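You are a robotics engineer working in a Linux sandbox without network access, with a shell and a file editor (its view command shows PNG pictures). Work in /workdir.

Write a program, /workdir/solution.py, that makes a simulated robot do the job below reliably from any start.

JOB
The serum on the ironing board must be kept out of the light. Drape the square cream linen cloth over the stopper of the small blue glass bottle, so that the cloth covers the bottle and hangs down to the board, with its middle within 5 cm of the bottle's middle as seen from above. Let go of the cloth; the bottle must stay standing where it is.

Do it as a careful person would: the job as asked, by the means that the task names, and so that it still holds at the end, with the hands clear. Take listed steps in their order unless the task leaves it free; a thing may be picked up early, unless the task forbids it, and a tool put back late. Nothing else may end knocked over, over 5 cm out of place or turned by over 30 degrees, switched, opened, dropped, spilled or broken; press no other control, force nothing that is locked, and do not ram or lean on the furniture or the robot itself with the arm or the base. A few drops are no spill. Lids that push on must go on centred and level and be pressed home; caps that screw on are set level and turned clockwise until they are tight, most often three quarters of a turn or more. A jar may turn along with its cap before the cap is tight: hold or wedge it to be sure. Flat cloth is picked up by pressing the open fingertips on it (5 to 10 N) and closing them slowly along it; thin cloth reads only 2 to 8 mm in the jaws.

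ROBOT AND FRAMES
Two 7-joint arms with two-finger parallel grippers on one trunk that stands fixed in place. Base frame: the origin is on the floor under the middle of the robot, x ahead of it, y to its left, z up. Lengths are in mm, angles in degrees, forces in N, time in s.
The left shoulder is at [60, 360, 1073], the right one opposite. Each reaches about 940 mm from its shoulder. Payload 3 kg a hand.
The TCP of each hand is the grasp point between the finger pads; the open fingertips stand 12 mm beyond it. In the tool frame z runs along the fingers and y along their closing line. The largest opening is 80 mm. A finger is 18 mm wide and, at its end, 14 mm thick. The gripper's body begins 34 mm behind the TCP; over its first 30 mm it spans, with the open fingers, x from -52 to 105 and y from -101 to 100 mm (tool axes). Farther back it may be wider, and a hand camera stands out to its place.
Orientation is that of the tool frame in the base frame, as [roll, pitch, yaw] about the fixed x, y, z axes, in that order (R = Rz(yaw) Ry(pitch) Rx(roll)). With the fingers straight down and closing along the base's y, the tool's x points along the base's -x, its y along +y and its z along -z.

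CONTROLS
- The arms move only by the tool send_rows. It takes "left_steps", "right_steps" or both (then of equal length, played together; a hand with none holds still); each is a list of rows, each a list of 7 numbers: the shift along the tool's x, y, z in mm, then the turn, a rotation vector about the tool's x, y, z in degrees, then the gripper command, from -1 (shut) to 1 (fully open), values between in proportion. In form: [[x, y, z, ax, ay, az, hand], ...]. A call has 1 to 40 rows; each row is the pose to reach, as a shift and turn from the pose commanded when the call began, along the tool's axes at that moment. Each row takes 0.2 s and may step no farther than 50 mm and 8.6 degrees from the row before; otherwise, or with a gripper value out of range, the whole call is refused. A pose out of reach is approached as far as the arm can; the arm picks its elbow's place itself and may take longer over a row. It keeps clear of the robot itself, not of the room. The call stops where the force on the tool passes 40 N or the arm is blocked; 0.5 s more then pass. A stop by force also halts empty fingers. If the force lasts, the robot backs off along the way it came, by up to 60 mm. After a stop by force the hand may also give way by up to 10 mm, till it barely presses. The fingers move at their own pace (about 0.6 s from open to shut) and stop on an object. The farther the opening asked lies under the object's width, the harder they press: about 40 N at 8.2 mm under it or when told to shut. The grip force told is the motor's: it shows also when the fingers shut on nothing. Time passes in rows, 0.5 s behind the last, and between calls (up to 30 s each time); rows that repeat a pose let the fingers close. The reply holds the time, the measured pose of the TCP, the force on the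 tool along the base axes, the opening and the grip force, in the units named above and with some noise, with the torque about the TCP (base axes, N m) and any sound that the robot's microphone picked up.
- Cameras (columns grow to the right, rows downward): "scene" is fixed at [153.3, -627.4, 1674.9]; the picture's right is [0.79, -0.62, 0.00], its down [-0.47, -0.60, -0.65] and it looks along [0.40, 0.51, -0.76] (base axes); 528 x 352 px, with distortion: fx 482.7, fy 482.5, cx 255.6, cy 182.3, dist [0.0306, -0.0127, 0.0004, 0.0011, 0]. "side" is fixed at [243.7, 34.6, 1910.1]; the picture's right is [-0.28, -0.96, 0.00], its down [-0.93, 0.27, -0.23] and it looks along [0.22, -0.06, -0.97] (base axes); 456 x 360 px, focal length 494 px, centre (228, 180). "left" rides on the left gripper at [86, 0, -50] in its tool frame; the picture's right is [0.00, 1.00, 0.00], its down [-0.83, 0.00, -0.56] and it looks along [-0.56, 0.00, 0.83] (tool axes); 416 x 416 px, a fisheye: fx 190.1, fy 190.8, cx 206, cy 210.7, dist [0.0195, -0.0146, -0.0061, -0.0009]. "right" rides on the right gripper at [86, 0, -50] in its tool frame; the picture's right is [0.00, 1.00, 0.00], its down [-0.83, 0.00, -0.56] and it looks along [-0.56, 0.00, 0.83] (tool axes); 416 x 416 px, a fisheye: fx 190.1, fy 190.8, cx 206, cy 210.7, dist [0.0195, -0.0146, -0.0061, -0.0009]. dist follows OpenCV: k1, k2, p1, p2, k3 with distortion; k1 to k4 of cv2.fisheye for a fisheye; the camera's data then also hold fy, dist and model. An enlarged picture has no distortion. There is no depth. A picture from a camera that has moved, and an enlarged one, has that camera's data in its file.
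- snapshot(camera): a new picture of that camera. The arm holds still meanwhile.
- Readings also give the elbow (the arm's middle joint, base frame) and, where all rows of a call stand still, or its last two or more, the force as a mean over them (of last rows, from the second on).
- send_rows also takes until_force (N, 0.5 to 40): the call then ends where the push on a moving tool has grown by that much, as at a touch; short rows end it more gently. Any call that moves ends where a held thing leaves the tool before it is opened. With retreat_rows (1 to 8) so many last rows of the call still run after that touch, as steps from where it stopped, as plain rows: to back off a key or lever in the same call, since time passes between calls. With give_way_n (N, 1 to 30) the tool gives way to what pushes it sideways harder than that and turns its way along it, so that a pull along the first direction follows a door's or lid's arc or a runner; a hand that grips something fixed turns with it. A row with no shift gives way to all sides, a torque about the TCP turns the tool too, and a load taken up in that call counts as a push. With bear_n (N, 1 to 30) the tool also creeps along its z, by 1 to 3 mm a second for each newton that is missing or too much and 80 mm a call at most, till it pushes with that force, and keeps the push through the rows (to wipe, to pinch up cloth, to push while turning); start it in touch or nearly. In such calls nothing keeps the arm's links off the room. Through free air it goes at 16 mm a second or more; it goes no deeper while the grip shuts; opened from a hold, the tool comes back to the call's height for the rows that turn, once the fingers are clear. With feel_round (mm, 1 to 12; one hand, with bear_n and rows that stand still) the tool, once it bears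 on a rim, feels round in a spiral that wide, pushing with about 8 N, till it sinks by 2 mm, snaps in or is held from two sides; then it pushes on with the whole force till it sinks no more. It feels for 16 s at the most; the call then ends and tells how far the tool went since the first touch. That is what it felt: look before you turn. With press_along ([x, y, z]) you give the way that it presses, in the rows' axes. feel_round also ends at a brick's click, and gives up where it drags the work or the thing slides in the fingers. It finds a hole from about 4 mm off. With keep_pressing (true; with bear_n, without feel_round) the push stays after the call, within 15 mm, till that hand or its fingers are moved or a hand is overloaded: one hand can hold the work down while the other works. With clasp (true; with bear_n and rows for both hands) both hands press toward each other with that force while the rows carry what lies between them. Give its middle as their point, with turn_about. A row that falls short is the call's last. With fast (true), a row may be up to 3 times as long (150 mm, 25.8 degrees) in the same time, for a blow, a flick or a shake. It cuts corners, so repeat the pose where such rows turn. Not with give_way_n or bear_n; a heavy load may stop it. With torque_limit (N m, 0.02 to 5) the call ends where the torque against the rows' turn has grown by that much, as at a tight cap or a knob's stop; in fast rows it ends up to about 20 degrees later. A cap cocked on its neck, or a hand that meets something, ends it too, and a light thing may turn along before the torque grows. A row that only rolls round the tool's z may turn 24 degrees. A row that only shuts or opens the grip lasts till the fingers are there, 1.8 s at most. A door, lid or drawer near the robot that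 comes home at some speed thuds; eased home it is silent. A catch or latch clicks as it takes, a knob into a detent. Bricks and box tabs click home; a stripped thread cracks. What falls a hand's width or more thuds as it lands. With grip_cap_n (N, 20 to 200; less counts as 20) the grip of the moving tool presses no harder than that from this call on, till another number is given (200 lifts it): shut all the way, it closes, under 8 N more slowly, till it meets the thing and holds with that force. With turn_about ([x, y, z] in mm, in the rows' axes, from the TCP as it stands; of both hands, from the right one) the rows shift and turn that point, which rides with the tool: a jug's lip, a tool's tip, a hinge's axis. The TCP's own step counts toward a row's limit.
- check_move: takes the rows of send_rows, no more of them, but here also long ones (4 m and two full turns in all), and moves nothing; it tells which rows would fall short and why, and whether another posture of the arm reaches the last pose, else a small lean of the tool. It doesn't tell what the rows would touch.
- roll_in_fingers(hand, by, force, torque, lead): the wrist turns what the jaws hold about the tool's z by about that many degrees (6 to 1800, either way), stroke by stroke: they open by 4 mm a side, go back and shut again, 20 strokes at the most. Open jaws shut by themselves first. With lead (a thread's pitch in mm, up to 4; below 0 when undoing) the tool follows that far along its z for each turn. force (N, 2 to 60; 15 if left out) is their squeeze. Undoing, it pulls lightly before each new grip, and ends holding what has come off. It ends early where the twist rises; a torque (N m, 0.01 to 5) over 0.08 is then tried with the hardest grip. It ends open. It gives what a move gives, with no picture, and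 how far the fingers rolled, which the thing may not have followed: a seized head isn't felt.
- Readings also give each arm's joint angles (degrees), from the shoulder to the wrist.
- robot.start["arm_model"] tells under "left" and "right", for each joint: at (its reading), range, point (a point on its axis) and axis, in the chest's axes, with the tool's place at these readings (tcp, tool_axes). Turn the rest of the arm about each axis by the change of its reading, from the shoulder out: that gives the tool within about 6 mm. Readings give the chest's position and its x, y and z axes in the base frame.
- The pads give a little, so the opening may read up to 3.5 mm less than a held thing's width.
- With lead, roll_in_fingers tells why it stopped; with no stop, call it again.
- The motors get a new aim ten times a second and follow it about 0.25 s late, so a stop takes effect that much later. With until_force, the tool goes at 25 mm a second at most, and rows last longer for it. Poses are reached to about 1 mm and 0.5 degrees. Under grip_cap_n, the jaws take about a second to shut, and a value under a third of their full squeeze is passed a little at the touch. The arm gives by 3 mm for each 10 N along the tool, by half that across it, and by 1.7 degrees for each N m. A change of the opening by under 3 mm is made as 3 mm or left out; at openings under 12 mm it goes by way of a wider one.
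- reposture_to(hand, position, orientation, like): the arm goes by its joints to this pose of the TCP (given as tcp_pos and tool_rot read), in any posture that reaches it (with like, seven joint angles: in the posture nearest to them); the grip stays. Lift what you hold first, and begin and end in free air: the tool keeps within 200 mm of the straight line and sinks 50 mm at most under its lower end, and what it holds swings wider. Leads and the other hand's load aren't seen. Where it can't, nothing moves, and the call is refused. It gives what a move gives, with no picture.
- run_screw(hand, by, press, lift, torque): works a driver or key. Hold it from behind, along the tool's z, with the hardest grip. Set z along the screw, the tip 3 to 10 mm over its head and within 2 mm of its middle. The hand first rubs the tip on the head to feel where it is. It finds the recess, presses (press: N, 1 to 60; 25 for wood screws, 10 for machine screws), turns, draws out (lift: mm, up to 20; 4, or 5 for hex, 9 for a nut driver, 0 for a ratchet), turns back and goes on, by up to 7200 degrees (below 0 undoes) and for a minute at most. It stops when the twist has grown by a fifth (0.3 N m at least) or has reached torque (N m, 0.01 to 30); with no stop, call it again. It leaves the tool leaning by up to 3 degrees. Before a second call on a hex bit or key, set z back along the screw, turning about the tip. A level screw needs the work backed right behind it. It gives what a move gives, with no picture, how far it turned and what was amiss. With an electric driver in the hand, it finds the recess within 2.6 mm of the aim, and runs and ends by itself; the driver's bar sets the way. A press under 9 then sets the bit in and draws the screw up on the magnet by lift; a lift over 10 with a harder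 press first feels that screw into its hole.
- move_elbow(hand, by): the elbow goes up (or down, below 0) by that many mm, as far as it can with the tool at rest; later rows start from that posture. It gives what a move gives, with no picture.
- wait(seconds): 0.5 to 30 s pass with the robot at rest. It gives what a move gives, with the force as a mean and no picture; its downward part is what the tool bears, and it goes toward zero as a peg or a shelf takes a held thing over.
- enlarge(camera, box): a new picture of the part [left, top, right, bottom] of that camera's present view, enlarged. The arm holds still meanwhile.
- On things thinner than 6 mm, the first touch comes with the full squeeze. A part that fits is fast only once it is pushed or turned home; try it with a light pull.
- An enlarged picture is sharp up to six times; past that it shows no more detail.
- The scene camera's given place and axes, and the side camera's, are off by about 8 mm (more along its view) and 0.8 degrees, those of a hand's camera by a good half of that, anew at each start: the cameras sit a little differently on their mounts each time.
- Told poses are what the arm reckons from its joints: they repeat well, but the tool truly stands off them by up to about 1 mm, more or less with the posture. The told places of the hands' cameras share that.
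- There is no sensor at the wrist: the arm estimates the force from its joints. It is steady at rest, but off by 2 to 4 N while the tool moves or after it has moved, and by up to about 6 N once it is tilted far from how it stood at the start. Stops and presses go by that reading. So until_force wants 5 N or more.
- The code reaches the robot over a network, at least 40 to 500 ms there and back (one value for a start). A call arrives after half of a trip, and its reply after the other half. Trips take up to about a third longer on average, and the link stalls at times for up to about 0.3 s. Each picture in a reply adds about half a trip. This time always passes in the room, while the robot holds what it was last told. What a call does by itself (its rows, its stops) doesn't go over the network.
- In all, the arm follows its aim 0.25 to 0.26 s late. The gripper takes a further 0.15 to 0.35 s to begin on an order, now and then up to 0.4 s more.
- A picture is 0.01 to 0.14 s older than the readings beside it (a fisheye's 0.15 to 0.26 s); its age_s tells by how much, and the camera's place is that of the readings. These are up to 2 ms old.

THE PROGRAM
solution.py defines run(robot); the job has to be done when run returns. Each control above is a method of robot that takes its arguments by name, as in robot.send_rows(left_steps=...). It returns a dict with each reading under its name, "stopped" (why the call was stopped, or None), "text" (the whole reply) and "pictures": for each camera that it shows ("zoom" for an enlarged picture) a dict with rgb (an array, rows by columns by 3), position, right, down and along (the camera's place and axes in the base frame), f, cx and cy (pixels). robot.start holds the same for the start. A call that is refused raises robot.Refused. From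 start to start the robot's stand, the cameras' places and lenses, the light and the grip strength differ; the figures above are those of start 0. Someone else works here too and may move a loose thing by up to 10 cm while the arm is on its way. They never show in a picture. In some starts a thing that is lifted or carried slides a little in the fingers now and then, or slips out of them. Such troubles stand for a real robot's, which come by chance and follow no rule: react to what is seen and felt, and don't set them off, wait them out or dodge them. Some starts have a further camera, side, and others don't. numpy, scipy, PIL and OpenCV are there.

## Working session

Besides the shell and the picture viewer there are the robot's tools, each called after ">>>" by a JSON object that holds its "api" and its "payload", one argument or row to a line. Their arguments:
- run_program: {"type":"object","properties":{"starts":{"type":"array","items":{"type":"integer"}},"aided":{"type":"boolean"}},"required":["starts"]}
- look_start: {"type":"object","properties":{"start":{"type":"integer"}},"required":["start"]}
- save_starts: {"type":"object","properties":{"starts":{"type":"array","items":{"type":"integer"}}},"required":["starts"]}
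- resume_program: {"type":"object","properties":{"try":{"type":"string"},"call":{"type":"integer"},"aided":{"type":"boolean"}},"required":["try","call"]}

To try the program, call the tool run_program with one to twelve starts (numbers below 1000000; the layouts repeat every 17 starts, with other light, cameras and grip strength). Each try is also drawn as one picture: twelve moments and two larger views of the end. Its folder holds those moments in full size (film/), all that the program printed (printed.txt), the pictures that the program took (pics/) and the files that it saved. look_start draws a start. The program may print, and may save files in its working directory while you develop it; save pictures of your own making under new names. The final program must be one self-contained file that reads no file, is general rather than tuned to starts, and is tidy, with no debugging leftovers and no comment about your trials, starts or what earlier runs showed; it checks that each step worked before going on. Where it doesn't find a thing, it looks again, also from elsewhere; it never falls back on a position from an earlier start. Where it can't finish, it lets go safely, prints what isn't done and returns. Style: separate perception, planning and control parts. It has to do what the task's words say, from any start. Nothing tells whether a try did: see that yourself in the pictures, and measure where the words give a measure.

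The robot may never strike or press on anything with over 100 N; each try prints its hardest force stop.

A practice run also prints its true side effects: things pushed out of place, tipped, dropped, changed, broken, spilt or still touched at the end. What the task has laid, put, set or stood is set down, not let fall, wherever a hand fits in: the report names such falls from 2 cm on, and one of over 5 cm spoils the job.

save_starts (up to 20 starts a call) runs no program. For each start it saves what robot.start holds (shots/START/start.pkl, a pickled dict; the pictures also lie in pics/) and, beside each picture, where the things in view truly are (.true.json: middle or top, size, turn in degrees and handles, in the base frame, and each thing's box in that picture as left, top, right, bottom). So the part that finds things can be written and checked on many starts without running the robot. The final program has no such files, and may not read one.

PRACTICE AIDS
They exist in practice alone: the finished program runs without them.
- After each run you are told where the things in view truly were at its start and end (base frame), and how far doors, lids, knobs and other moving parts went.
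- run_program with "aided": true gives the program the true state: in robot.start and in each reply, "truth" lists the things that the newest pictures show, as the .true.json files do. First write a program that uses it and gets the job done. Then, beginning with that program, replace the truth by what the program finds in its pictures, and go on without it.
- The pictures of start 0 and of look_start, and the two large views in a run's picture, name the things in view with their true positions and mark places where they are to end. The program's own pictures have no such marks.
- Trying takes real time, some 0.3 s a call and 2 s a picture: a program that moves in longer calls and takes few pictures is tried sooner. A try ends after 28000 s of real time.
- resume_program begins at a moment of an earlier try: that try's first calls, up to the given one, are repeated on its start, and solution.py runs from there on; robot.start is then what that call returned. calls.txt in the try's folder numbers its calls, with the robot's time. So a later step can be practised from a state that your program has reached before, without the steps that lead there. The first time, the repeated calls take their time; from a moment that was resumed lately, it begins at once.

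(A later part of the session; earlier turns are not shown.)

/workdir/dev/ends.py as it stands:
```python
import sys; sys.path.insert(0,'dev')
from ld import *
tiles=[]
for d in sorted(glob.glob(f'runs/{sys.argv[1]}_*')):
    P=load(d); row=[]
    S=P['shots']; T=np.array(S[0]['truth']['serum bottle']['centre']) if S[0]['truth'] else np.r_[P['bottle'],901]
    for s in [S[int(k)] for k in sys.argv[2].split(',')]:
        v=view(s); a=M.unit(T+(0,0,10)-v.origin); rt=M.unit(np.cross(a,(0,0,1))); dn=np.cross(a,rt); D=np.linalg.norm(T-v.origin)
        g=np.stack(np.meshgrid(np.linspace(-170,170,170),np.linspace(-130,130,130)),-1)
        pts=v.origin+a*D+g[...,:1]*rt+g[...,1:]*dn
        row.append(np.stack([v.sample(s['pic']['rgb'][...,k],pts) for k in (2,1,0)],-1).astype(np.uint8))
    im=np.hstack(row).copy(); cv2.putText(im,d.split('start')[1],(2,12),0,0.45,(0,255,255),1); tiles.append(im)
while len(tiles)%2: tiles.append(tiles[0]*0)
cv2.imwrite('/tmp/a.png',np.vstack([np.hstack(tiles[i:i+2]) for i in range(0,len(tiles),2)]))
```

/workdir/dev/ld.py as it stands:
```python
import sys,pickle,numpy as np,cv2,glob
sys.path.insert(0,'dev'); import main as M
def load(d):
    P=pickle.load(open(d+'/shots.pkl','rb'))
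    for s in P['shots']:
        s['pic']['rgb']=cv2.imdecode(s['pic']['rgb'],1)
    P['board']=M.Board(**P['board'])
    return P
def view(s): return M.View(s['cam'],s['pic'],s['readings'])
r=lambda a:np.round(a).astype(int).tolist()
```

>>> {"api": "run_program", "payload": {
  "starts": [142,143,144,145,146,147,148,149],
  "aided": true
}}

```text
start 142: the program ran to its end; ended at 71 s after 44 calls; force stops 0; side effects: none; picture: runs/011_start142/film.png
truly, at the start (base frame, mm): linen guest cloth middle [530.0, -87.0, 880.0], its own corners [[670.0, -227.0, 880.0], [670.0, 53.0, 880.0], [390.0, 53.0, 880.0], [390.0, -227.0, 880.0]], 100% lying open; ironing board top top [530.0, -87.0, 879.0], turned -90.0 degrees; iron heat dial middle [515.0, 359.0, 939.0], turned to 0.0 degrees (shut 0.0, open 270.0); serum cap middle [490.0, 150.0, 938.0], turned 90.0 degrees; iron middle [530.0, 359.0, 936.0], turned -180.0 degrees; serum bottle middle [490.0, 150.0, 901.0], turned 90.0 degrees; deodorant cap middle [560.0, -380.0, 969.0], turned 90.0 degrees; deodorant stick middle [560.0, -380.0, 919.0], turned 90.0 degrees; ironing board middle [530.0, -199.0, 439.0], turned -90.0 degrees; blouse on a hanger middle [560.0, -66.0, 1545.0], turned 91.0 degrees; t-shirt on a hanger middle [623.0, -57.0, 1496.0], turned 89.0 degrees
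truly, at the end (base frame, mm): linen guest cloth middle [490.0, 160.0, 905.0], its own corners [[628.0, 55.0, 880.0], [515.0, 300.0, 879.0], [400.0, 255.0, 880.0], [421.0, 18.0, 880.0]], 65% lying open; ironing board top top [530.0, -87.0, 879.0], turned -90.0 degrees; serum cap middle [490.0, 150.0, 938.0], turned 90.0 degrees; iron heat dial middle [515.0, 359.0, 939.0], turned to 0.0 degrees (shut 0.0, open 270.0); serum bottle middle [490.0, 150.0, 901.0], turned 90.0 degrees; iron middle [530.0, 359.0, 936.0], turned -180.0 degrees; ironing board middle [530.0, -199.0, 439.0], turned -90.0 degrees; deodorant cap middle [560.0, -380.0, 969.0], turned 90.0 degrees; deodorant stick middle [560.0, -380.0, 919.0], turned 90.0 degrees
truly, parts that move: iron heat dial turns from 0 (shut) to 270 (open) degrees: 0 at the start, 0 to 0 on the way, 0 at the end

start 143: the program ran to its end; ended at 73 s after 44 calls; force stops 0; side effects: none; picture: runs/011_start143/film.png
truly, at the start (base frame, mm): linen guest cloth middle [530.0, -138.0, 880.0], its own corners [[670.0, -277.0, 880.0], [670.0, 2.0, 880.0], [390.0, 3.0, 880.0], [390.0, -277.0, 880.0]], 100% lying open; ironing board top top [530.0, -137.0, 879.0], turned -90.0 degrees; iron heat dial middle [515.0, 309.0, 939.0], turned to 0.0 degrees (shut 0.0, open 270.0); iron middle [530.0, 309.0, 936.0], turned -180.0 degrees; deodorant cap middle [560.0, -430.0, 969.0], turned 90.0 degrees; serum cap middle [490.0, 100.0, 938.0], turned 90.0 degrees; deodorant stick middle [560.0, -430.0, 919.0], turned 90.0 degrees; serum bottle middle [490.0, 100.0, 901.0], turned 90.0 degrees; ironing board middle [530.0, -250.0, 439.0], turned -90.0 degrees; iron plug middle [938.0, 309.0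, 920.0], turned -90.0 degrees
truly, at the end (base frame, mm): linen guest cloth middle [489.0, 106.0, 905.0], its own corners [[614.0, -7.0, 880.0], [511.0, 230.0, 880.0], [430.0, 202.0, 880.0], [400.0, -28.0, 880.0]], 61% lying open; ironing board top top [530.0, -137.0, 879.0], turned -90.0 degrees; serum cap middle [490.0, 100.0, 938.0], turned 90.0 degrees; iron heat dial middle [515.0, 309.0, 939.0], turned to 0.0 degrees (shut 0.0, open 270.0); serum bottle middle [490.0, 100.0, 901.0], turned 90.0 degrees; iron middle [530.0, 309.0, 936.0], turned -180.0 degrees; ironing board middle [530.0, -250.0, 439.0], turned -90.0 degrees; deodorant cap middle [560.0, -430.0, 969.0], turned 90.0 degrees; deodorant stick middle [560.0, -430.0, 919.0], turned 90.0 degrees
truly, parts that move: iron heat dial turns from 0 (shut) to 270 (open) degrees: 0 at the start, 0 to 0 on the way, 0 at the end

start 144: the program ran to its end; ended at 69 s after 43 calls; force stops 0; side effects: none; picture: runs/011_start144/film.png
truly, at the start (base frame, mm): linen guest cloth middle [580.0, -138.0, 880.0], its own corners [[720.0, -277.0, 880.0], [720.0, 2.0, 880.0], [440.0, 3.0, 880.0], [440.0, -277.0, 880.0]], 100% lying open; ironing board top top [580.0, -137.0, 879.0], turned -90.0 degrees; iron heat dial middle [565.0, 309.0, 939.0], turned to 0.0 degrees (shut 0.0, open 270.0); iron middle [580.0, 309.0, 936.0], turned -180.0 degrees; serum cap middle [540.0, 100.0, 938.0], turned 90.0 degrees; serum bottle middle [540.0, 100.0, 901.0], turned 90.0 degrees; deodorant cap middle [610.0, -430.0, 969.0], turned 90.0 degrees; deodorant stick middle [610.0, -430.0, 919.0], turned 90.0 degrees; ironing board middle [580.0, -250.0, 439.0], turned -90.0 degrees
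truly, at the end (base frame, mm): linen guest cloth middle [540.0, 108.0, 908.0], its own corners [[659.0, -7.0, 880.0], [567.0, 215.0, 892.0], [491.0, 164.0, 880.0], [470.0, -32.0, 880.0]], 60% lying open; ironing board top top [580.0, -137.0, 879.0], turned -90.0 degrees; serum cap middle [540.0, 100.0, 938.0], turned 90.0 degrees; iron heat dial middle [565.0, 309.0, 939.0], turned to 0.0 degrees (shut 0.0, open 270.0); serum bottle middle [540.0, 100.0, 901.0], turned 90.0 degrees; iron middle [580.0, 309.0, 936.0], turned -180.0 degrees; ironing board middle [580.0, -250.0, 439.0], turned -90.0 degrees; deodorant cap middle [610.0, -430.0, 969.0], turned 90.0 degrees; deodorant stick middle [610.0, -430.0, 919.0], turned 90.0 degrees
truly, parts that move: iron heat dial turns from 0 (shut) to 270 (open) degrees: 0 at the start, 0 to 0 on the way, 0 at the end

start 145: the program ran to its end; ended at 61 s after 45 calls; force stops 0; side effects: none; picture: runs/011_start145/film.png
truly, at the start (base frame, mm): linen guest cloth middle [530.0, -88.0, 880.0], its own corners [[670.0, -227.0, 880.0], [670.0, 52.0, 880.0], [390.0, 53.0, 880.0], [390.0, -227.0, 880.0]], 100% lying open; ironing board top top [530.0, -87.0, 879.0], turned -90.0 degrees; serum cap middle [490.0, 150.0, 938.0], turned 90.0 degrees; serum bottle middle [490.0, 150.0, 901.0], turned 90.0 degrees; iron heat dial middle [515.0, 359.0, 939.0], turned to 0.0 degrees (shut 0.0, open 270.0); deodorant cap middle [560.0, -380.0, 969.0], turned 90.0 degrees; iron middle [530.0, 359.0, 936.0], turned -180.0 degrees; deodorant stick middle [560.0, -380.0, 919.0], turned 90.0 degrees; ironing board middle [530.0, -200.0, 439.0], turned -90.0 degrees; t-shirt on a hanger middle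 [623.0, -57.0, 1496.0], turned 89.0 degrees; blouse on a hanger middle [560.0, -66.0, 1545.0], turned 91.0 degrees
truly, at the end (base frame, mm): linen guest cloth middle [487.0, 151.0, 903.0], its own corners [[604.0, 42.0, 880.0], [504.0, 255.0, 881.0], [358.0, 196.0, 880.0], [407.0, 12.0, 880.0]], 60% lying open; ironing board top top [530.0, -87.0, 879.0], turned -90.0 degrees; serum cap middle [490.0, 150.0, 938.0], turned 90.0 degrees; iron heat dial middle [515.0, 359.0, 939.0], turned to 0.0 degrees (shut 0.0, open 270.0); serum bottle middle [490.0, 150.0, 901.0], turned 90.0 degrees; iron middle [530.0, 359.0, 936.0], turned -180.0 degrees; ironing board middle [530.0, -200.0, 439.0], turned -90.0 degrees; deodorant cap middle [560.0, -380.0, 969.0], turned 90.0 degrees; deodorant stick middle [560.0, -380.0, 919.0], turned 90.0 degrees
truly, parts that move: iron heat dial turns from 0 (shut) to 270 (open) degrees: 0 at the start, 0 to 0 on the way, 0 at the end

start 146: the program ran to its end; ended at 60 s after 43 calls; force stops 0; side effects: none; picture: runs/011_start146/film.png
truly, at the start (base frame, mm): linen guest cloth middle [530.0, -137.0, 880.0], its own corners [[670.0, -277.0, 880.0], [670.0, 3.0, 880.0], [390.0, 3.0, 880.0], [390.0, -277.0, 880.0]], 100% lying open; ironing board top top [530.0, -137.0, 879.0], turned -90.0 degrees; iron heat dial middle [515.0, 309.0, 939.0], turned to 0.0 degrees (shut 0.0, open 270.0); iron middle [530.0, 309.0, 936.0], turned -180.0 degrees; deodorant cap middle [560.0, -430.0, 969.0], turned 90.0 degrees; serum cap middle [490.0, 100.0, 938.0], turned 90.0 degrees; deodorant stick middle [560.0, -430.0, 919.0], turned 90.0 degrees; serum bottle middle [490.0, 100.0, 901.0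], turned 90.0 degrees; ironing board middle [530.0, -249.0, 439.0], turned -90.0 degrees; iron plug middle [937.0, 309.0, 920.0], turned -90.0 degrees
truly, at the end (base frame, mm): linen guest cloth middle [491.0, 106.0, 906.0], its own corners [[631.0, 13.0, 880.0], [510.0, 249.0, 890.0], [426.0, 218.0, 882.0], [412.0, -40.0, 880.0]], 59% lying open; ironing board top top [530.0, -137.0, 879.0], turned -90.0 degrees; serum cap middle [490.0, 100.0, 938.0], turned 90.0 degrees; iron heat dial middle [515.0, 309.0, 939.0], turned to 0.0 degrees (shut 0.0, open 270.0); serum bottle middle [490.0, 100.0, 901.0], turned 90.0 degrees; iron middle [530.0, 309.0, 936.0], turned -180.0 degrees; ironing board middle [530.0, -249.0, 439.0], turned -90.0 degrees; deodorant cap middle [560.0, -430.0, 969.0], turned 90.0 degrees; deodorant stick middle [560.0, -430.0, 919.0], turned 90.0 degrees
truly, parts that move: iron heat dial turns from 0 (shut) to 270 (open) degrees: 0 at the start, 0 to 0 on the way, 0 at the end

start 147: the program ran to its end; ended at 80 s after 43 calls; force stops 0; side effects: none; picture: runs/011_start147/film.png
truly, at the start (base frame, mm): linen guest cloth middle [580.0, -138.0, 880.0], its own corners [[720.0, -277.0, 880.0], [720.0, 2.0, 880.0], [440.0, 3.0, 880.0], [440.0, -277.0, 880.0]], 100% lying open; ironing board top top [580.0, -137.0, 879.0], turned -90.0 degrees; serum cap middle [540.0, 100.0, 938.0], turned 90.0 degrees; serum bottle middle [540.0, 100.0, 901.0], turned 90.0 degrees; deodorant cap middle [610.0, -430.0, 969.0], turned 90.0 degrees; iron heat dial middle [565.0, 309.0, 939.0], turned to 0.0 degrees (shut 0.0, open 270.0); deodorant stick middle [610.0, -430.0, 919.0], turned 90.0 degrees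; ironing board middle [580.0, -250.0, 439.0], turned -90.0 degrees; iron middle [580.0, 309.0, 936.0], turned -180.0 degrees
truly, at the end (base frame, mm): linen guest cloth middle [540.0, 103.0, 907.0], its own corners [[667.0, -7.0, 880.0], [560.0, 178.0, 880.0], [441.0, 190.0, 880.0], [465.0, -30.0, 880.0]], 58% lying open; ironing board top top [580.0, -137.0, 879.0], turned -90.0 degrees; serum cap middle [540.0, 100.0, 938.0], turned 90.0 degrees; iron heat dial middle [565.0, 309.0, 939.0], turned to 0.0 degrees (shut 0.0, open 270.0); serum bottle middle [540.0, 100.0, 901.0], turned 90.0 degrees; iron middle [580.0, 309.0, 936.0], turned -180.0 degrees; ironing board middle [580.0, -250.0, 439.0], turned -90.0 degrees; deodorant cap middle [610.0, -430.0, 969.0], turned 90.0 degrees; deodorant stick middle [610.0, -430.0, 919.0], turned 90.0 degrees
truly, parts that move: iron heat dial turns from 0 (shut) to 270 (open) degrees: 0 at the start, 0 to 0 on the way, 0 at the end

start 148: the program ran to its end; ended at 60 s after 43 calls; force stops 0; side effects: none; picture: runs/011_start148/film.png
truly, at the start (base frame, mm): linen guest cloth middle [530.0, -88.0, 880.0], its own corners [[670.0, -227.0, 880.0], [670.0, 52.0, 880.0], [390.0, 53.0, 880.0], [390.0, -227.0, 880.0]], 100% lying open; ironing board top top [530.0, -87.0, 879.0], turned -90.0 degrees; iron heat dial middle [515.0, 359.0, 939.0], turned to 0.0 degrees (shut 0.0, open 270.0); serum cap middle [490.0, 150.0, 938.0], turned 90.0 degrees; iron middle [530.0, 359.0, 936.0], turned -180.0 degrees; serum bottle middle [490.0, 150.0, 901.0], turned 90.0 degrees; deodorant cap middle [560.0, -380.0, 969.0], turned 90.0 degrees; deodorant stick middle [560.0, -380.0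, 919.0], turned 90.0 degrees; ironing board middle [530.0, -200.0, 439.0], turned -90.0 degrees
truly, at the end (base frame, mm): linen guest cloth middle [487.0, 159.0, 904.0], its own corners [[608.0, 55.0, 880.0], [536.0, 302.0, 876.0], [362.0, 241.0, 880.0], [430.0, 10.0, 880.0]], 61% lying open; ironing board top top [530.0, -87.0, 879.0], turned -90.0 degrees; serum cap middle [490.0, 150.0, 938.0], turned 90.0 degrees; iron heat dial middle [515.0, 359.0, 939.0], turned to 0.0 degrees (shut 0.0, open 270.0); serum bottle middle [490.0, 150.0, 901.0], turned 90.0 degrees; iron middle [530.0, 359.0, 936.0], turned -180.0 degrees; ironing board middle [530.0, -200.0, 439.0], turned -90.0 degrees; deodorant cap middle [560.0, -380.0, 969.0], turned 90.0 degrees; deodorant stick middle [560.0, -380.0, 919.0], turned 90.0 degrees
truly, parts that move: iron heat dial turns from 0 (shut) to 270 (open) degrees: 0 at the start, 0 to 0 on the way, 0 at the end

start 149: the program ran to its end; ended at 61 s after 43 calls; force stops 0; side effects: none; picture: runs/011_start149/film.png
truly, at the start (base frame, mm): linen guest cloth middle [530.0, -138.0, 880.0], its own corners [[670.0, -277.0, 880.0], [670.0, 2.0, 880.0], [390.0, 3.0, 880.0], [390.0, -277.0, 880.0]], 100% lying open; ironing board top top [530.0, -137.0, 879.0], turned -90.0 degrees; iron heat dial middle [515.0, 309.0, 939.0], turned to 0.0 degrees (shut 0.0, open 270.0); iron middle [530.0, 309.0, 936.0], turned -180.0 degrees; serum cap middle [490.0, 100.0, 938.0], turned 90.0 degrees; serum bottle middle [490.0, 100.0, 901.0], turned 90.0 degrees; deodorant cap middle [560.0, -430.0, 969.0], turned 90.0 degrees; deodorant stick middle [560.0, -430.0, 919.0], turned 90.0 degrees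; iron plug middle [938.0, 309.0, 920.0], turned -90.0 degrees; ironing board middle [530.0, -250.0, 439.0], turned -90.0 degrees; blouse on a hanger middle [560.0, -116.0, 1545.0], turned 91.0 degrees; t-shirt on a hanger middle [623.0, -107.0, 1496.0], turned 89.0 degrees
truly, at the end (base frame, mm): linen guest cloth middle [487.0, 101.0, 903.0], its own corners [[600.0, -18.0, 880.0], [521.0, 177.0, 884.0], [418.0, 173.0, 886.0], [416.0, -37.0, 880.0]], 60% lying open; ironing board top top [530.0, -137.0, 879.0], turned -90.0 degrees; serum cap middle [490.0, 100.0, 938.0], turned 90.0 degrees; iron heat dial middle [515.0, 309.0, 939.0], turned to 0.0 degrees (shut 0.0, open 270.0); serum bottle middle [490.0, 100.0, 901.0], turned 90.0 degrees; iron middle [530.0, 309.0, 936.0], turned -180.0 degrees; ironing board middle [530.0, -250.0, 439.0], turned -90.0 degrees; deodorant cap middle [560.0, -430.0, 969.0], turned 90.0 degrees; deodorant stick middle [560.0, -430.0, 919.0], turned 90.0 degrees
truly, parts that move: iron heat dial turns from 0 (shut) to 270 (open) degrees: 0 at the start, 0 to 0 on the way, 0 at the end
```

```bash
cd /workdir; python3 dev/res.py 011 | cut -c1-500;  python3 dev/ends.py 011 -4,-3,-2,-1
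```

```text
142 [135.0,156.0]
   #14 R z1 a1.00  h[34,-138] d(-146 s128) d(-78 s135) d(-19 s136) be[-1,3] laid z66 CHK pk74.0 s[] m[-6,18] TRUE[0,10] top75 op0.65 w210 tr[34,-114] <Done t65> blue[0,0]
143 [115.2,152.7]
   #14 R z1 a1.00  h[34,-141] d(-146 s161) d(-41 s164) d(5 s166) be[-2,0] laid z65 CHK pk66.0 s[] m[2,6] TRUE[-1,6] top75 op0.61 w215 tr[17,-118] <Done t68> blue[0,0]
144 [111.2,162.2]
   #13 R z1 a1.00  h[32,-144] d(-149 s154) d(-57 s151) d(-10 s153) be[-4,0] laid z65 CHK pk78.0 s[] m[2,8] TRUE[0,8] top75 op0.60 w190 tr[24,-120] <Done t64> blue[0,0]
145 [123.5,156.9]
   #15 R z1 a0.99  h[36,-129] d(-143 s158) d(-48 s161) d(4 s164) be[0,10] laid z64 CHK pk62.0 s[] m[-5,0] TRUE[-3,1] top78 op0.60 w199 tr[16,-123] <Done t56> blue[0,0]
146 [131.8,150.6]
   #13 R z1 a1.00  h[33,-139] d(-148 s141) d(-59 s141) d(-9 s143) be[-3,5] laid z66 CHK pk72.0 s[] m[-1,11] TRUE[1,6] top76 op0.59 w225 tr[32,-114] <Done t55> blue[0,0]
147 [121.0,157.7]
   #13 R z1 a1.00  h[31,-139] d(-146 s166) d(-40 s164) d(4 s163) be[-5,3] laid z65 CHK pk66.0 s[] m[-4,-1] TRUE[0,3] top75 op0.58 w203 tr[26,-118] <Done t73> blue[0,0]
148 [136.7,152.4]
   #13 R z2 a1.00  h[34,-142] d(-147 s135) d(-66 s132) d(-20 s130) be[-3,0] laid z65 CHK pk74.0 s[] m[-10,22] TRUE[-3,9] top77 op0.61 w183 tr[29,-118] <Done t55> blue[0,0]
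149 [126.6,174.2]
   #13 R z1 a1.00  h[43,-139] d(-144 s145) d(-79 s139) d(-34 s141) be[3,0] laid z65 CHK pk60.0 s[] m[-1,2] TRUE[-3,1] top78 op0.60 w184 tr[18,-128] <Done t56> blue[0,0]
```

View /tmp/a.png

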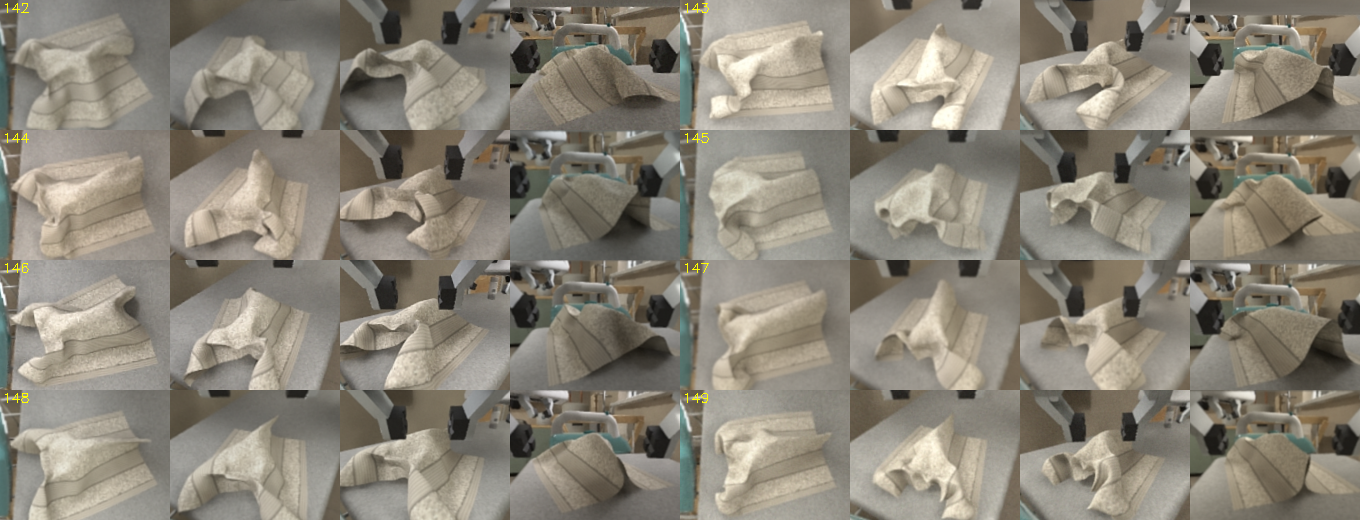

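```bash
cd /workdir/dev && wc -l main.py && sed -n 1,420p main.py
```

```text
922 main.py
"""Drape the linen cloth over the serum bottle.

The left hand pinches the cloth near the edge that faces the bottle, lifts that
edge, draws it over the stopper and lays it down on the far side, while the right
hand's camera watches the trailing edge. Lengths are in mm and angles in degrees,
in the robot's base frame; a "height" is measured from the board's top.
"""
import itertools
from dataclasses import dataclass

import cv2
import numpy as np
from scipy import ndimage
from scipy.spatial.transform import Rotation

HANDS = ("left", "right")

# The bottle.
BOTTLE_RADIUS = 19.0
STOPPER_RADIUS = 10.0
BOTTLE_HEIGHT = 74.0
BOTTLE_CENTROID = 30.0      # height of the middle of its silhouette

# What the hands keep out of.
CLOTHES = ((5.0, 262.0), (66.0, 163.0))   # (beyond the board's middle line, height of the hem)
IRON = ((0.0, 62.0), (40.0, 135.0))       # (beyond the iron's near side, height of the top)
MARGIN = 9.0

# The gripper.
FINGERTIP = 12.0            # from the TCP to the fingertips
FINGER_WIDTH = 18.0
FULL_OPENING = 80.0
CAMERA_IN_TOOL = np.array([86.0, 0.0, -50.0])

# Pinching and draping.
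PINCH_OPENING = 64.0
PINCH_INSET = 42.0          # from the cloth's edge to the middle of the pinch
PINCH_FORCE = 7.0
SLIDE_OPENING = 16.0
SLIDE_FORCE = 5.0
HELD_WIDTH = 0.7            # jaws that read less than this are empty
LEAN = 15.0                 # the wrist leans back, away from the hanging clothes
LEANS = (LEAN, LEAN + 3, LEAN - 8)
HOVER_HEIGHT = 70.0
CLEAR_HEIGHT = 155.0        # over the things on the board and under the clothes
CARRY_HEIGHT = 155.0
WATCH_HEIGHT = 290.0
HAND_SPACING = 270.0
LOOSE = 60.0                # a pose for looking may be missed by this much
RELEASE_OPENING = 30.0
TRAIL = 150.0               # from the trailing edge to the bottle when laying begins
SPAN = 90.0                 # from the trailing edge to the pinch, at least, in a full-length hold
LAY_REACH = 72.0            # from the bottle to the pinch when it is let go
LAY_HEIGHT = 54.0

# Judging the drape.
DRAPE_HEIGHT = 20.0         # mean height of the draped cloth
BUNCHING = 14.0             # the folds on the laid side hold more cloth than their outline shows
CENTRED = 42.0              # accepted offset of the cloth's middle
MAX_ROUNDS = 8


class Trouble(Exception):
    """A step did not work; the job starts another round from a new look."""


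def unit(vector):
    return vector / np.linalg.norm(vector)


def across(direction):
    """The horizontal direction a quarter turn to the left of this one."""
    return np.array([-direction[1], direction[0]])


# --------------------------------------------------------------------------------------
# Perception
# --------------------------------------------------------------------------------------

CELL = 2.5
GRID = np.stack(np.meshgrid(np.arange(200.0, 950.0, CELL), np.arange(-650.0, 600.0, CELL),
                            indexing="ij"), axis=-1)


class View:
    """One picture: its camera model, its colour measures and what hides parts of it."""

    def __init__(self, name, picture, readings):
        self.on_hand = name in HANDS
        self.origin = np.array(picture["position"], float)
        self.axes = np.array([picture[key] for key in ("right", "down", "along")], float)
        self.focal = np.array([picture["f"], picture.get("fy", picture["f"])], float)
        self.centre = np.array([picture["cx"], picture["cy"]], float)
        self.fisheye = picture.get("model") == "fisheye"
        self.dist = np.array(picture.get("dist", np.zeros(5)), float)
        self.arms = [arm_capsules(readings, hand) for hand in HANDS if hand != name]

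        rgb = np.asarray(picture["rgb"], np.float32)
        self.grey = rgb.mean(axis=2)
        red, green, blue = np.log(cv2.GaussianBlur(rgb, (0, 0), 0.8) + 2.0).transpose(2, 0, 1)
        self.light = green
        # Shadows are both warmer and darker than lit board: the last term cancels them.
        self.cream = (red + green) / 2 - blue + 0.12 * green
        self.burnt_out = rgb.max(axis=2) > 246      # on the board, only raised cloth is this bright
        self.usable = self._usable_pixels() & (green > np.log(14.0))
        neutral = self.usable & (green > np.log(60.0))
        blueness, tealness = (shade - np.median(shade[neutral]) if neutral.any() else shade
                              for shade in (blue - green, green - red))
        self.blue = self.usable & (blueness > 0.24)
        self.teal = self.usable & (tealness > 0.25) & ~self.blue

    def _usable_pixels(self):
        """Leaves out a hand camera's dark rim and the part that shows its own gripper."""
        if not self.on_hand:
            return np.ones(self.grey.shape, bool)
        rows, columns = np.indices(self.grey.shape)
        offset = np.stack([columns, rows], axis=-1) - self.centre
        rays = self.rays(offset.reshape(-1, 2) + self.centre) @ self.axes.T
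        above_fingers = (rays[:, 1] < 0.25 * rays[:, 2]).reshape(self.grey.shape)
        return above_fingers & (np.linalg.norm(offset, axis=-1) < min(self.grey.shape) / 2 - 10)

    def _distort(self, angle):
        """Distance from the picture's centre, in focal lengths, of a ray at this angle."""
        if self.fisheye:
            return angle * np.polyval([*self.dist[3::-1], 1.0], angle ** 2)
        radius = np.tan(angle)
        return radius * np.polyval([self.dist[1], self.dist[0], 1.0], radius ** 2)

    def project(self, points):
        local = (points - self.origin) @ self.axes.T
        radius = np.linalg.norm(local[..., :2], axis=-1, keepdims=True) + 1e-9
        angle = np.minimum(np.arctan2(radius, local[..., 2:]), 1.4)
        return self.centre + self.focal * local[..., :2] / radius * self._distort(angle)

    def rays(self, pixels):
        flat = (np.asarray(pixels, float) - self.centre) / self.focal
        radius = np.linalg.norm(flat, axis=-1, keepdims=True) + 1e-9
        angles = np.linspace(0.0, 1.4 if self.fisheye else 0.9, 400)
        angle = np.interp(radius, self._distort(angles), angles)
        return np.concatenate([flat / radius * np.sin(angle), np.cos(angle)], axis=-1) @ self.axes

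    def sample(self, image, points):
        """The image's values where a two-dimensional array of points appears in it."""
        pixels = self.project(points).astype(np.float32)
        return cv2.remap(image.astype(np.float32), pixels, None, cv2.INTER_LINEAR)

    def sees(self, points):
        """Which points lie in the usable part of the picture with no arm before them."""
        seen = self.sample(self.usable, points) > 0.99
        offsets = points - self.origin
        lengths = np.linalg.norm(offsets, axis=-1)
        for centre, radius in itertools.chain(*self.arms):
            along = offsets @ (centre - self.origin) / lengths
            off_ray = np.sum((centre - self.origin) ** 2) - along ** 2
            seen &= (along < 0) | (along > lengths + radius) | (off_ray > radius ** 2)
        return seen

    def blue_patches(self, least):
        """The connected blue patches that have at least this many pixels."""
        labels, _ = ndimage.label(self.blue)
        patches = ndimage.value_indices(labels, ignore_value=0).values()
        return [Patch(self, self.rays(np.stack([columns, rows], axis=-1)))
                for rows, columns in patches if len(rows) >= least]

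    def strike(self, rays, z):
        """The (x, y) places where rays meet a level plane."""
        return self.origin[:2] + rays[..., :2] * (z - self.origin[2]) / rays[..., 2:]


class Patch:
    """A blue patch in one picture: the bottle, a part of it, or something else."""

    def __init__(self, view, rays):
        self.view, self.rays = view, rays
        self.ray = unit(rays.mean(axis=0))

    def width(self, point):
        """The side of a square of the patch's area, if it is as far away as this point."""
        return np.sqrt(len(self.rays)) / self.view.focal[0] * np.linalg.norm(point - self.view.origin)

    def centroid(self, board):
        z = board.z + BOTTLE_CENTROID
        return np.append(self.view.strike(self.ray, z), z)

    def is_whole_bottle(self, board):
        return self.ray[2] < -0.75 and self.width(self.centroid(board)) > 31

    def place(self, board):
        """Where the bottle stands, given that the patch includes the top of its stopper."""
        top = self.rays[np.argsort(self.rays[:, 2])[-1 - len(self.rays) // 40:]].mean(axis=0)
        return self.view.strike(top, board.z + BOTTLE_HEIGHT) - 3.0 * unit(top[:2])

    def belongs_to(self, bottle, board):
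        """Whether the patch lies within the outline of a bottle at this place."""
        outside = [np.linalg.norm(self.view.strike(self.rays, board.z + height) - bottle, axis=1)
                   - (BOTTLE_RADIUS if height < 50 else STOPPER_RADIUS)
                   for height in np.linspace(0.0, BOTTLE_HEIGHT, 20)]
        return np.percentile(np.min(outside, axis=0), 90) < 16


def arm_capsules(readings, hand):
    """Spheres that enclose a hand and its forearm."""
    pose = read_pose(readings, hand)
    in_tool = [((0, 0, -10), 45), ((0, 70, -65), 50), ((0, -70, -65), 50), ((0, 0, -75), 60),
               (CAMERA_IN_TOOL, 35), ((0, 0, -140), 60), ((0, 0, -200), 75), ((0, 0, -255), 65)]
    spheres = [(pose.apply(point), radius) for point, radius in in_tool]
    wrist, elbow = pose.apply((0, 0, -207)), np.array(readings[hand + "_elbow"], float)
    return spheres + [(wrist + (elbow - wrist) * share, 100) for share in np.linspace(0.2, 1, 5)]


def plane(z):
    """The grid's points on a level plane."""
    return np.concatenate([GRID, np.full(GRID.shape[:2] + (1,), z)], axis=-1)


def disc(radius):
    size = 2 * int(round(radius / CELL)) + 1
    return cv2.getStructuringElement(cv2.MORPH_ELLIPSE, (size, size))


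def morph(mask, operation, radius):
    return cv2.morphologyEx(mask.astype(np.uint8), operation, disc(radius)) > 0


def largest_part(mask):
    labels, count = ndimage.label(mask)
    return labels == 1 + np.argmax(np.bincount(labels.ravel())[1:]) if count else mask


def hull(mask):
    filled = np.zeros(mask.shape, np.uint8)
    if mask.any():
        cv2.fillConvexPoly(filled, cv2.convexHull(cv2.findNonZero(mask.astype(np.uint8))), 1)
    return filled > 0


def covers(mask, points):
    """Whether the mask is set at these (x, y) points."""
    cells = np.round((np.asarray(points) - GRID[0, 0]) / CELL).astype(int)
    cells = np.clip(cells, 0, np.array(mask.shape) - 1)
    return mask[cells[..., 0], cells[..., 1]]


def meeting_point(patches):
    """The point nearest to the middle rays of these patches."""
    normals = [np.eye(3) - np.outer(patch.ray, patch.ray) for patch in patches]
    pulls = [normal @ patch.view.origin for normal, patch in zip(normals, patches)]
    return np.linalg.lstsq(sum(normals), sum(pulls), rcond=None)[0]


def bottle_candidates(views):
    """Places where several cameras see a blue thing of the bottle's size, best first."""
    patches = [patch for view in views for patch in view.blue_patches(least=10)]

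    def fits(patch, point):
        reach = (point - patch.view.origin) @ patch.ray
        miss = np.linalg.norm(point - patch.view.origin - reach * patch.ray)
        return reach > 0 and miss < 10 + 0.025 * reach and 28 < patch.width(point) < 70

    found = []
    for first, second in itertools.combinations(patches, 2):
        if first.view is second.view or abs(first.ray @ second.ray) > 0.98:
            continue
        point = meeting_point([first, second])
        in_reach = 250 < point[0] < 900 and abs(point[1]) < 550 and 600 < point[2] < 1150
        if in_reach and fits(first, point) and fits(second, point):
            support = [patch for patch in patches if fits(patch, point)]
            close = [patch for patch in support if patch.view.on_hand]
            found.append((len(support) + len(close), meeting_point(close if len(close) > 1 else support)))
    return [point for _, point in sorted(found, key=lambda entry: -entry[0])]


def split_surface(view, z, seed):
    """Tell bare board from cream cloth on the plane z; the seed is mostly bare board.

    Returns the masks (seen, bare, cream). The board's colour is followed as a smooth
    function of place, since the light on it is uneven.
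    """
    points = plane(z)
    seen = view.sees(points)
    cream, light = (cv2.GaussianBlur(view.sample(image, points), (0, 0), 0.8)
                    for image in (view.cream, view.light))
    start = seed & seen & (view.sample(view.blue | view.teal, points) < 0.01)
    if start.sum() < 400:
        return (np.zeros_like(seen),) * 3
    burnt_out = view.sample(view.burnt_out, points) > 0.3
    lit = seen & ~burnt_out & (np.abs(light - np.median(light[start]) + 0.1) < 0.55)
    x, y = ((GRID - GRID[start].mean(axis=0)) / 300.0).transpose(2, 0, 1)
    terms = np.stack([np.ones_like(x), x, y, x * x, x * y, y * y], axis=-1)
    excess = cream - np.percentile(cream[start], 25)
    for _ in range(4):
        labels, _ = ndimage.label(morph(lit & (np.abs(excess) < 0.035), cv2.MORPH_OPEN, 7.5))
        bare = np.isin(labels, labels[start & (labels > 0)])
        if not bare.any():
            return (np.zeros_like(seen),) * 3
        known = terms[bare]
        stiffness = np.diag([0, 1, 1, 5, 5, 5]) * 0.002 * len(known)
        excess = cream - terms @ np.linalg.solve(known.T @ known + stiffness, known.T @ cream[bare])
    return seen, bare, seen & ((excess > 0.05) | burnt_out)


@dataclass
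class Board:
    z: float
    top: np.ndarray         # mask on GRID
    near: float             # x of the long edges
    far: float
    iron: float             # y of the iron's near side

    @property
    def middle(self):
        return (self.near + self.far) / 2


def find_board(views, bottle, z):
    """The board on which the bottle stands at this (x, y) place and level, or None."""
    seed = np.linalg.norm(GRID - bottle, axis=-1) < 110
    views = [view for view in views if view.on_hand]
    bare = largest_part(np.any([split_surface(view, z, seed)[1] for view in views], axis=0))
    if bare.sum() * CELL ** 2 < 40000:
        return None
    x, y = GRID[..., 0], GRID[..., 1]
    columns = bare.any(axis=0) & (np.abs(y[0] - bottle[1]) < 450)
    near = np.median(np.where(bare, x, np.inf).min(axis=0)[columns])
    far = np.median(np.where(bare, x, -np.inf).max(axis=0)[columns])
    end = np.median(np.where(bare, y, -np.inf).max(axis=1)[bare.any(axis=1)])
    between = (x >= near) & (x <= far)
    top = hull(bare & between & (y <= end))
    overhead = min(views, key=lambda view: abs(view.origin[1] - end))
    teal = morph(overhead.sample(overhead.teal, plane(z)) > 0.5, cv2.MORPH_OPEN, 5)
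    teal = y[teal & between & (y > bottle[1])]
    return Board(z, top, near, far, teal.min() if len(teal) > 200 else end)


class Cloth:
    """The cloth's outline on the board."""

    def __init__(self, mask):
        self.mask = mask
        self.points = GRID[mask]
        self.area = len(self.points) * CELL ** 2
        self.middle = self.points.mean(axis=0)

    def axis(self, towards):
        """The outward direction of the edge that best faces this way."""
        corners = cv2.boxPoints(cv2.minAreaRect(self.points.astype(np.float32)))
        sides = [unit(side) for side in (np.roll(corners, 1, axis=0) - corners).astype(float)]
        return max(sides, key=lambda side: side @ towards)

    def edge(self, outward):
        """The two corners of the edge that faces this way."""
        return np.array([self.points[np.argmax(self.points @ (outward + side * across(outward)))]
                         for side in (-1, 1)])

    def rim(self, start, outward):
        """The last point of the cloth on the line through start, going outward."""
        line = start + np.outer(np.arange(-200.0, 500.0), outward)
        inside = line[covers(self.mask, line)]
        return inside[-1] if len(inside) else None

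    def reach(self, start, outward):
        """How far the cloth extends from start in this direction, in a band around that line."""
        rims = [self.rim(start + aside * across(outward), outward) for aside in range(-60, 61, 15)]
        reaches = [(rim - start) @ outward for rim in rims if rim is not None]
        return np.median(reaches) if reaches else None


def find_cloth(views, board, height=0.0):
    """The cloth's outline at this height, or None; each place is judged by the nearest camera."""
    inside = morph(board.top, cv2.MORPH_ERODE, 7.5)
    cloth, nearest = np.zeros_like(inside), np.full(inside.shape, np.inf)
    for view in views:
        seen, _, cream = split_surface(view, board.z + height, inside)
        distance = np.where(seen, np.linalg.norm(GRID - view.origin[:2], axis=-1), np.inf)
        cloth = np.where(distance < nearest, cream, cloth)
        nearest = np.minimum(nearest, distance)
    cloth = morph(cloth & inside, cv2.MORPH_CLOSE, 2.5)
    cloth = largest_part(morph(cloth, cv2.MORPH_OPEN, 5))
    if cloth.sum() * CELL ** 2 < 6000:
        return None
    return Cloth(ndimage.binary_fill_holes(cloth | (hull(cloth) & np.isinf(nearest))))


def cloth_has_moved(views, board, cloth):
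    """Whether bare board shows where the cloth was."""
    inside, well_within = morph(board.top, cv2.MORPH_ERODE, 7.5), morph(cloth.mask, cv2.MORPH_ERODE, 15)
    bare = np.any([split_surface(view, board.z, inside & ~cloth.mask)[1] for view in views], axis=0)
    return (bare & well_within).sum() * CELL ** 2 > 1000


def blue_on_board(views, board):
    """The blue patches that can be the bottle or a part of it, widest first."""
    found = []
    for view in views:
        for patch in view.blue_patches(least=4):
            if patch.rays[:, 2].max() < -0.1:
                centroid = patch.centroid(board)
                width = patch.width(centroid)
                foot = view.strike(patch.ray, board.z)
                if width < 75 and covers(board.top, centroid[:2] if width > 30 else foot):
                    found.append((width, patch))
    return sorted(found, key=lambda entry: -entry[0])


def height_at(views, board, place):
    """Height of the textured surface over a place, by matching two views; None if unsure."""
    offsets = np.stack(np.meshgrid(*[np.arange(-18.0, 19.0)] * 2), axis=-1)
    heights = np.arange(0.0, 130.0, 2.0)
    details = [view.grey - cv2.GaussianBlur(view.grey, (0, 0), 3.0) for view in views]
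    scores = []
    for height in heights:
        patch = np.concatenate([place + offsets, np.full((37, 37, 1), board.z + height)], axis=-1)
        first, second = (view.sample(detail, patch).ravel() for view, detail in zip(views, details))
        scores.append(first @ second / (np.linalg.norm(first) * np.linalg.norm(second) + 1e-6))
    return heights[np.argmax(scores)] if max(scores) > 0.5 else None


# --------------------------------------------------------------------------------------
# Planning
# --------------------------------------------------------------------------------------
```

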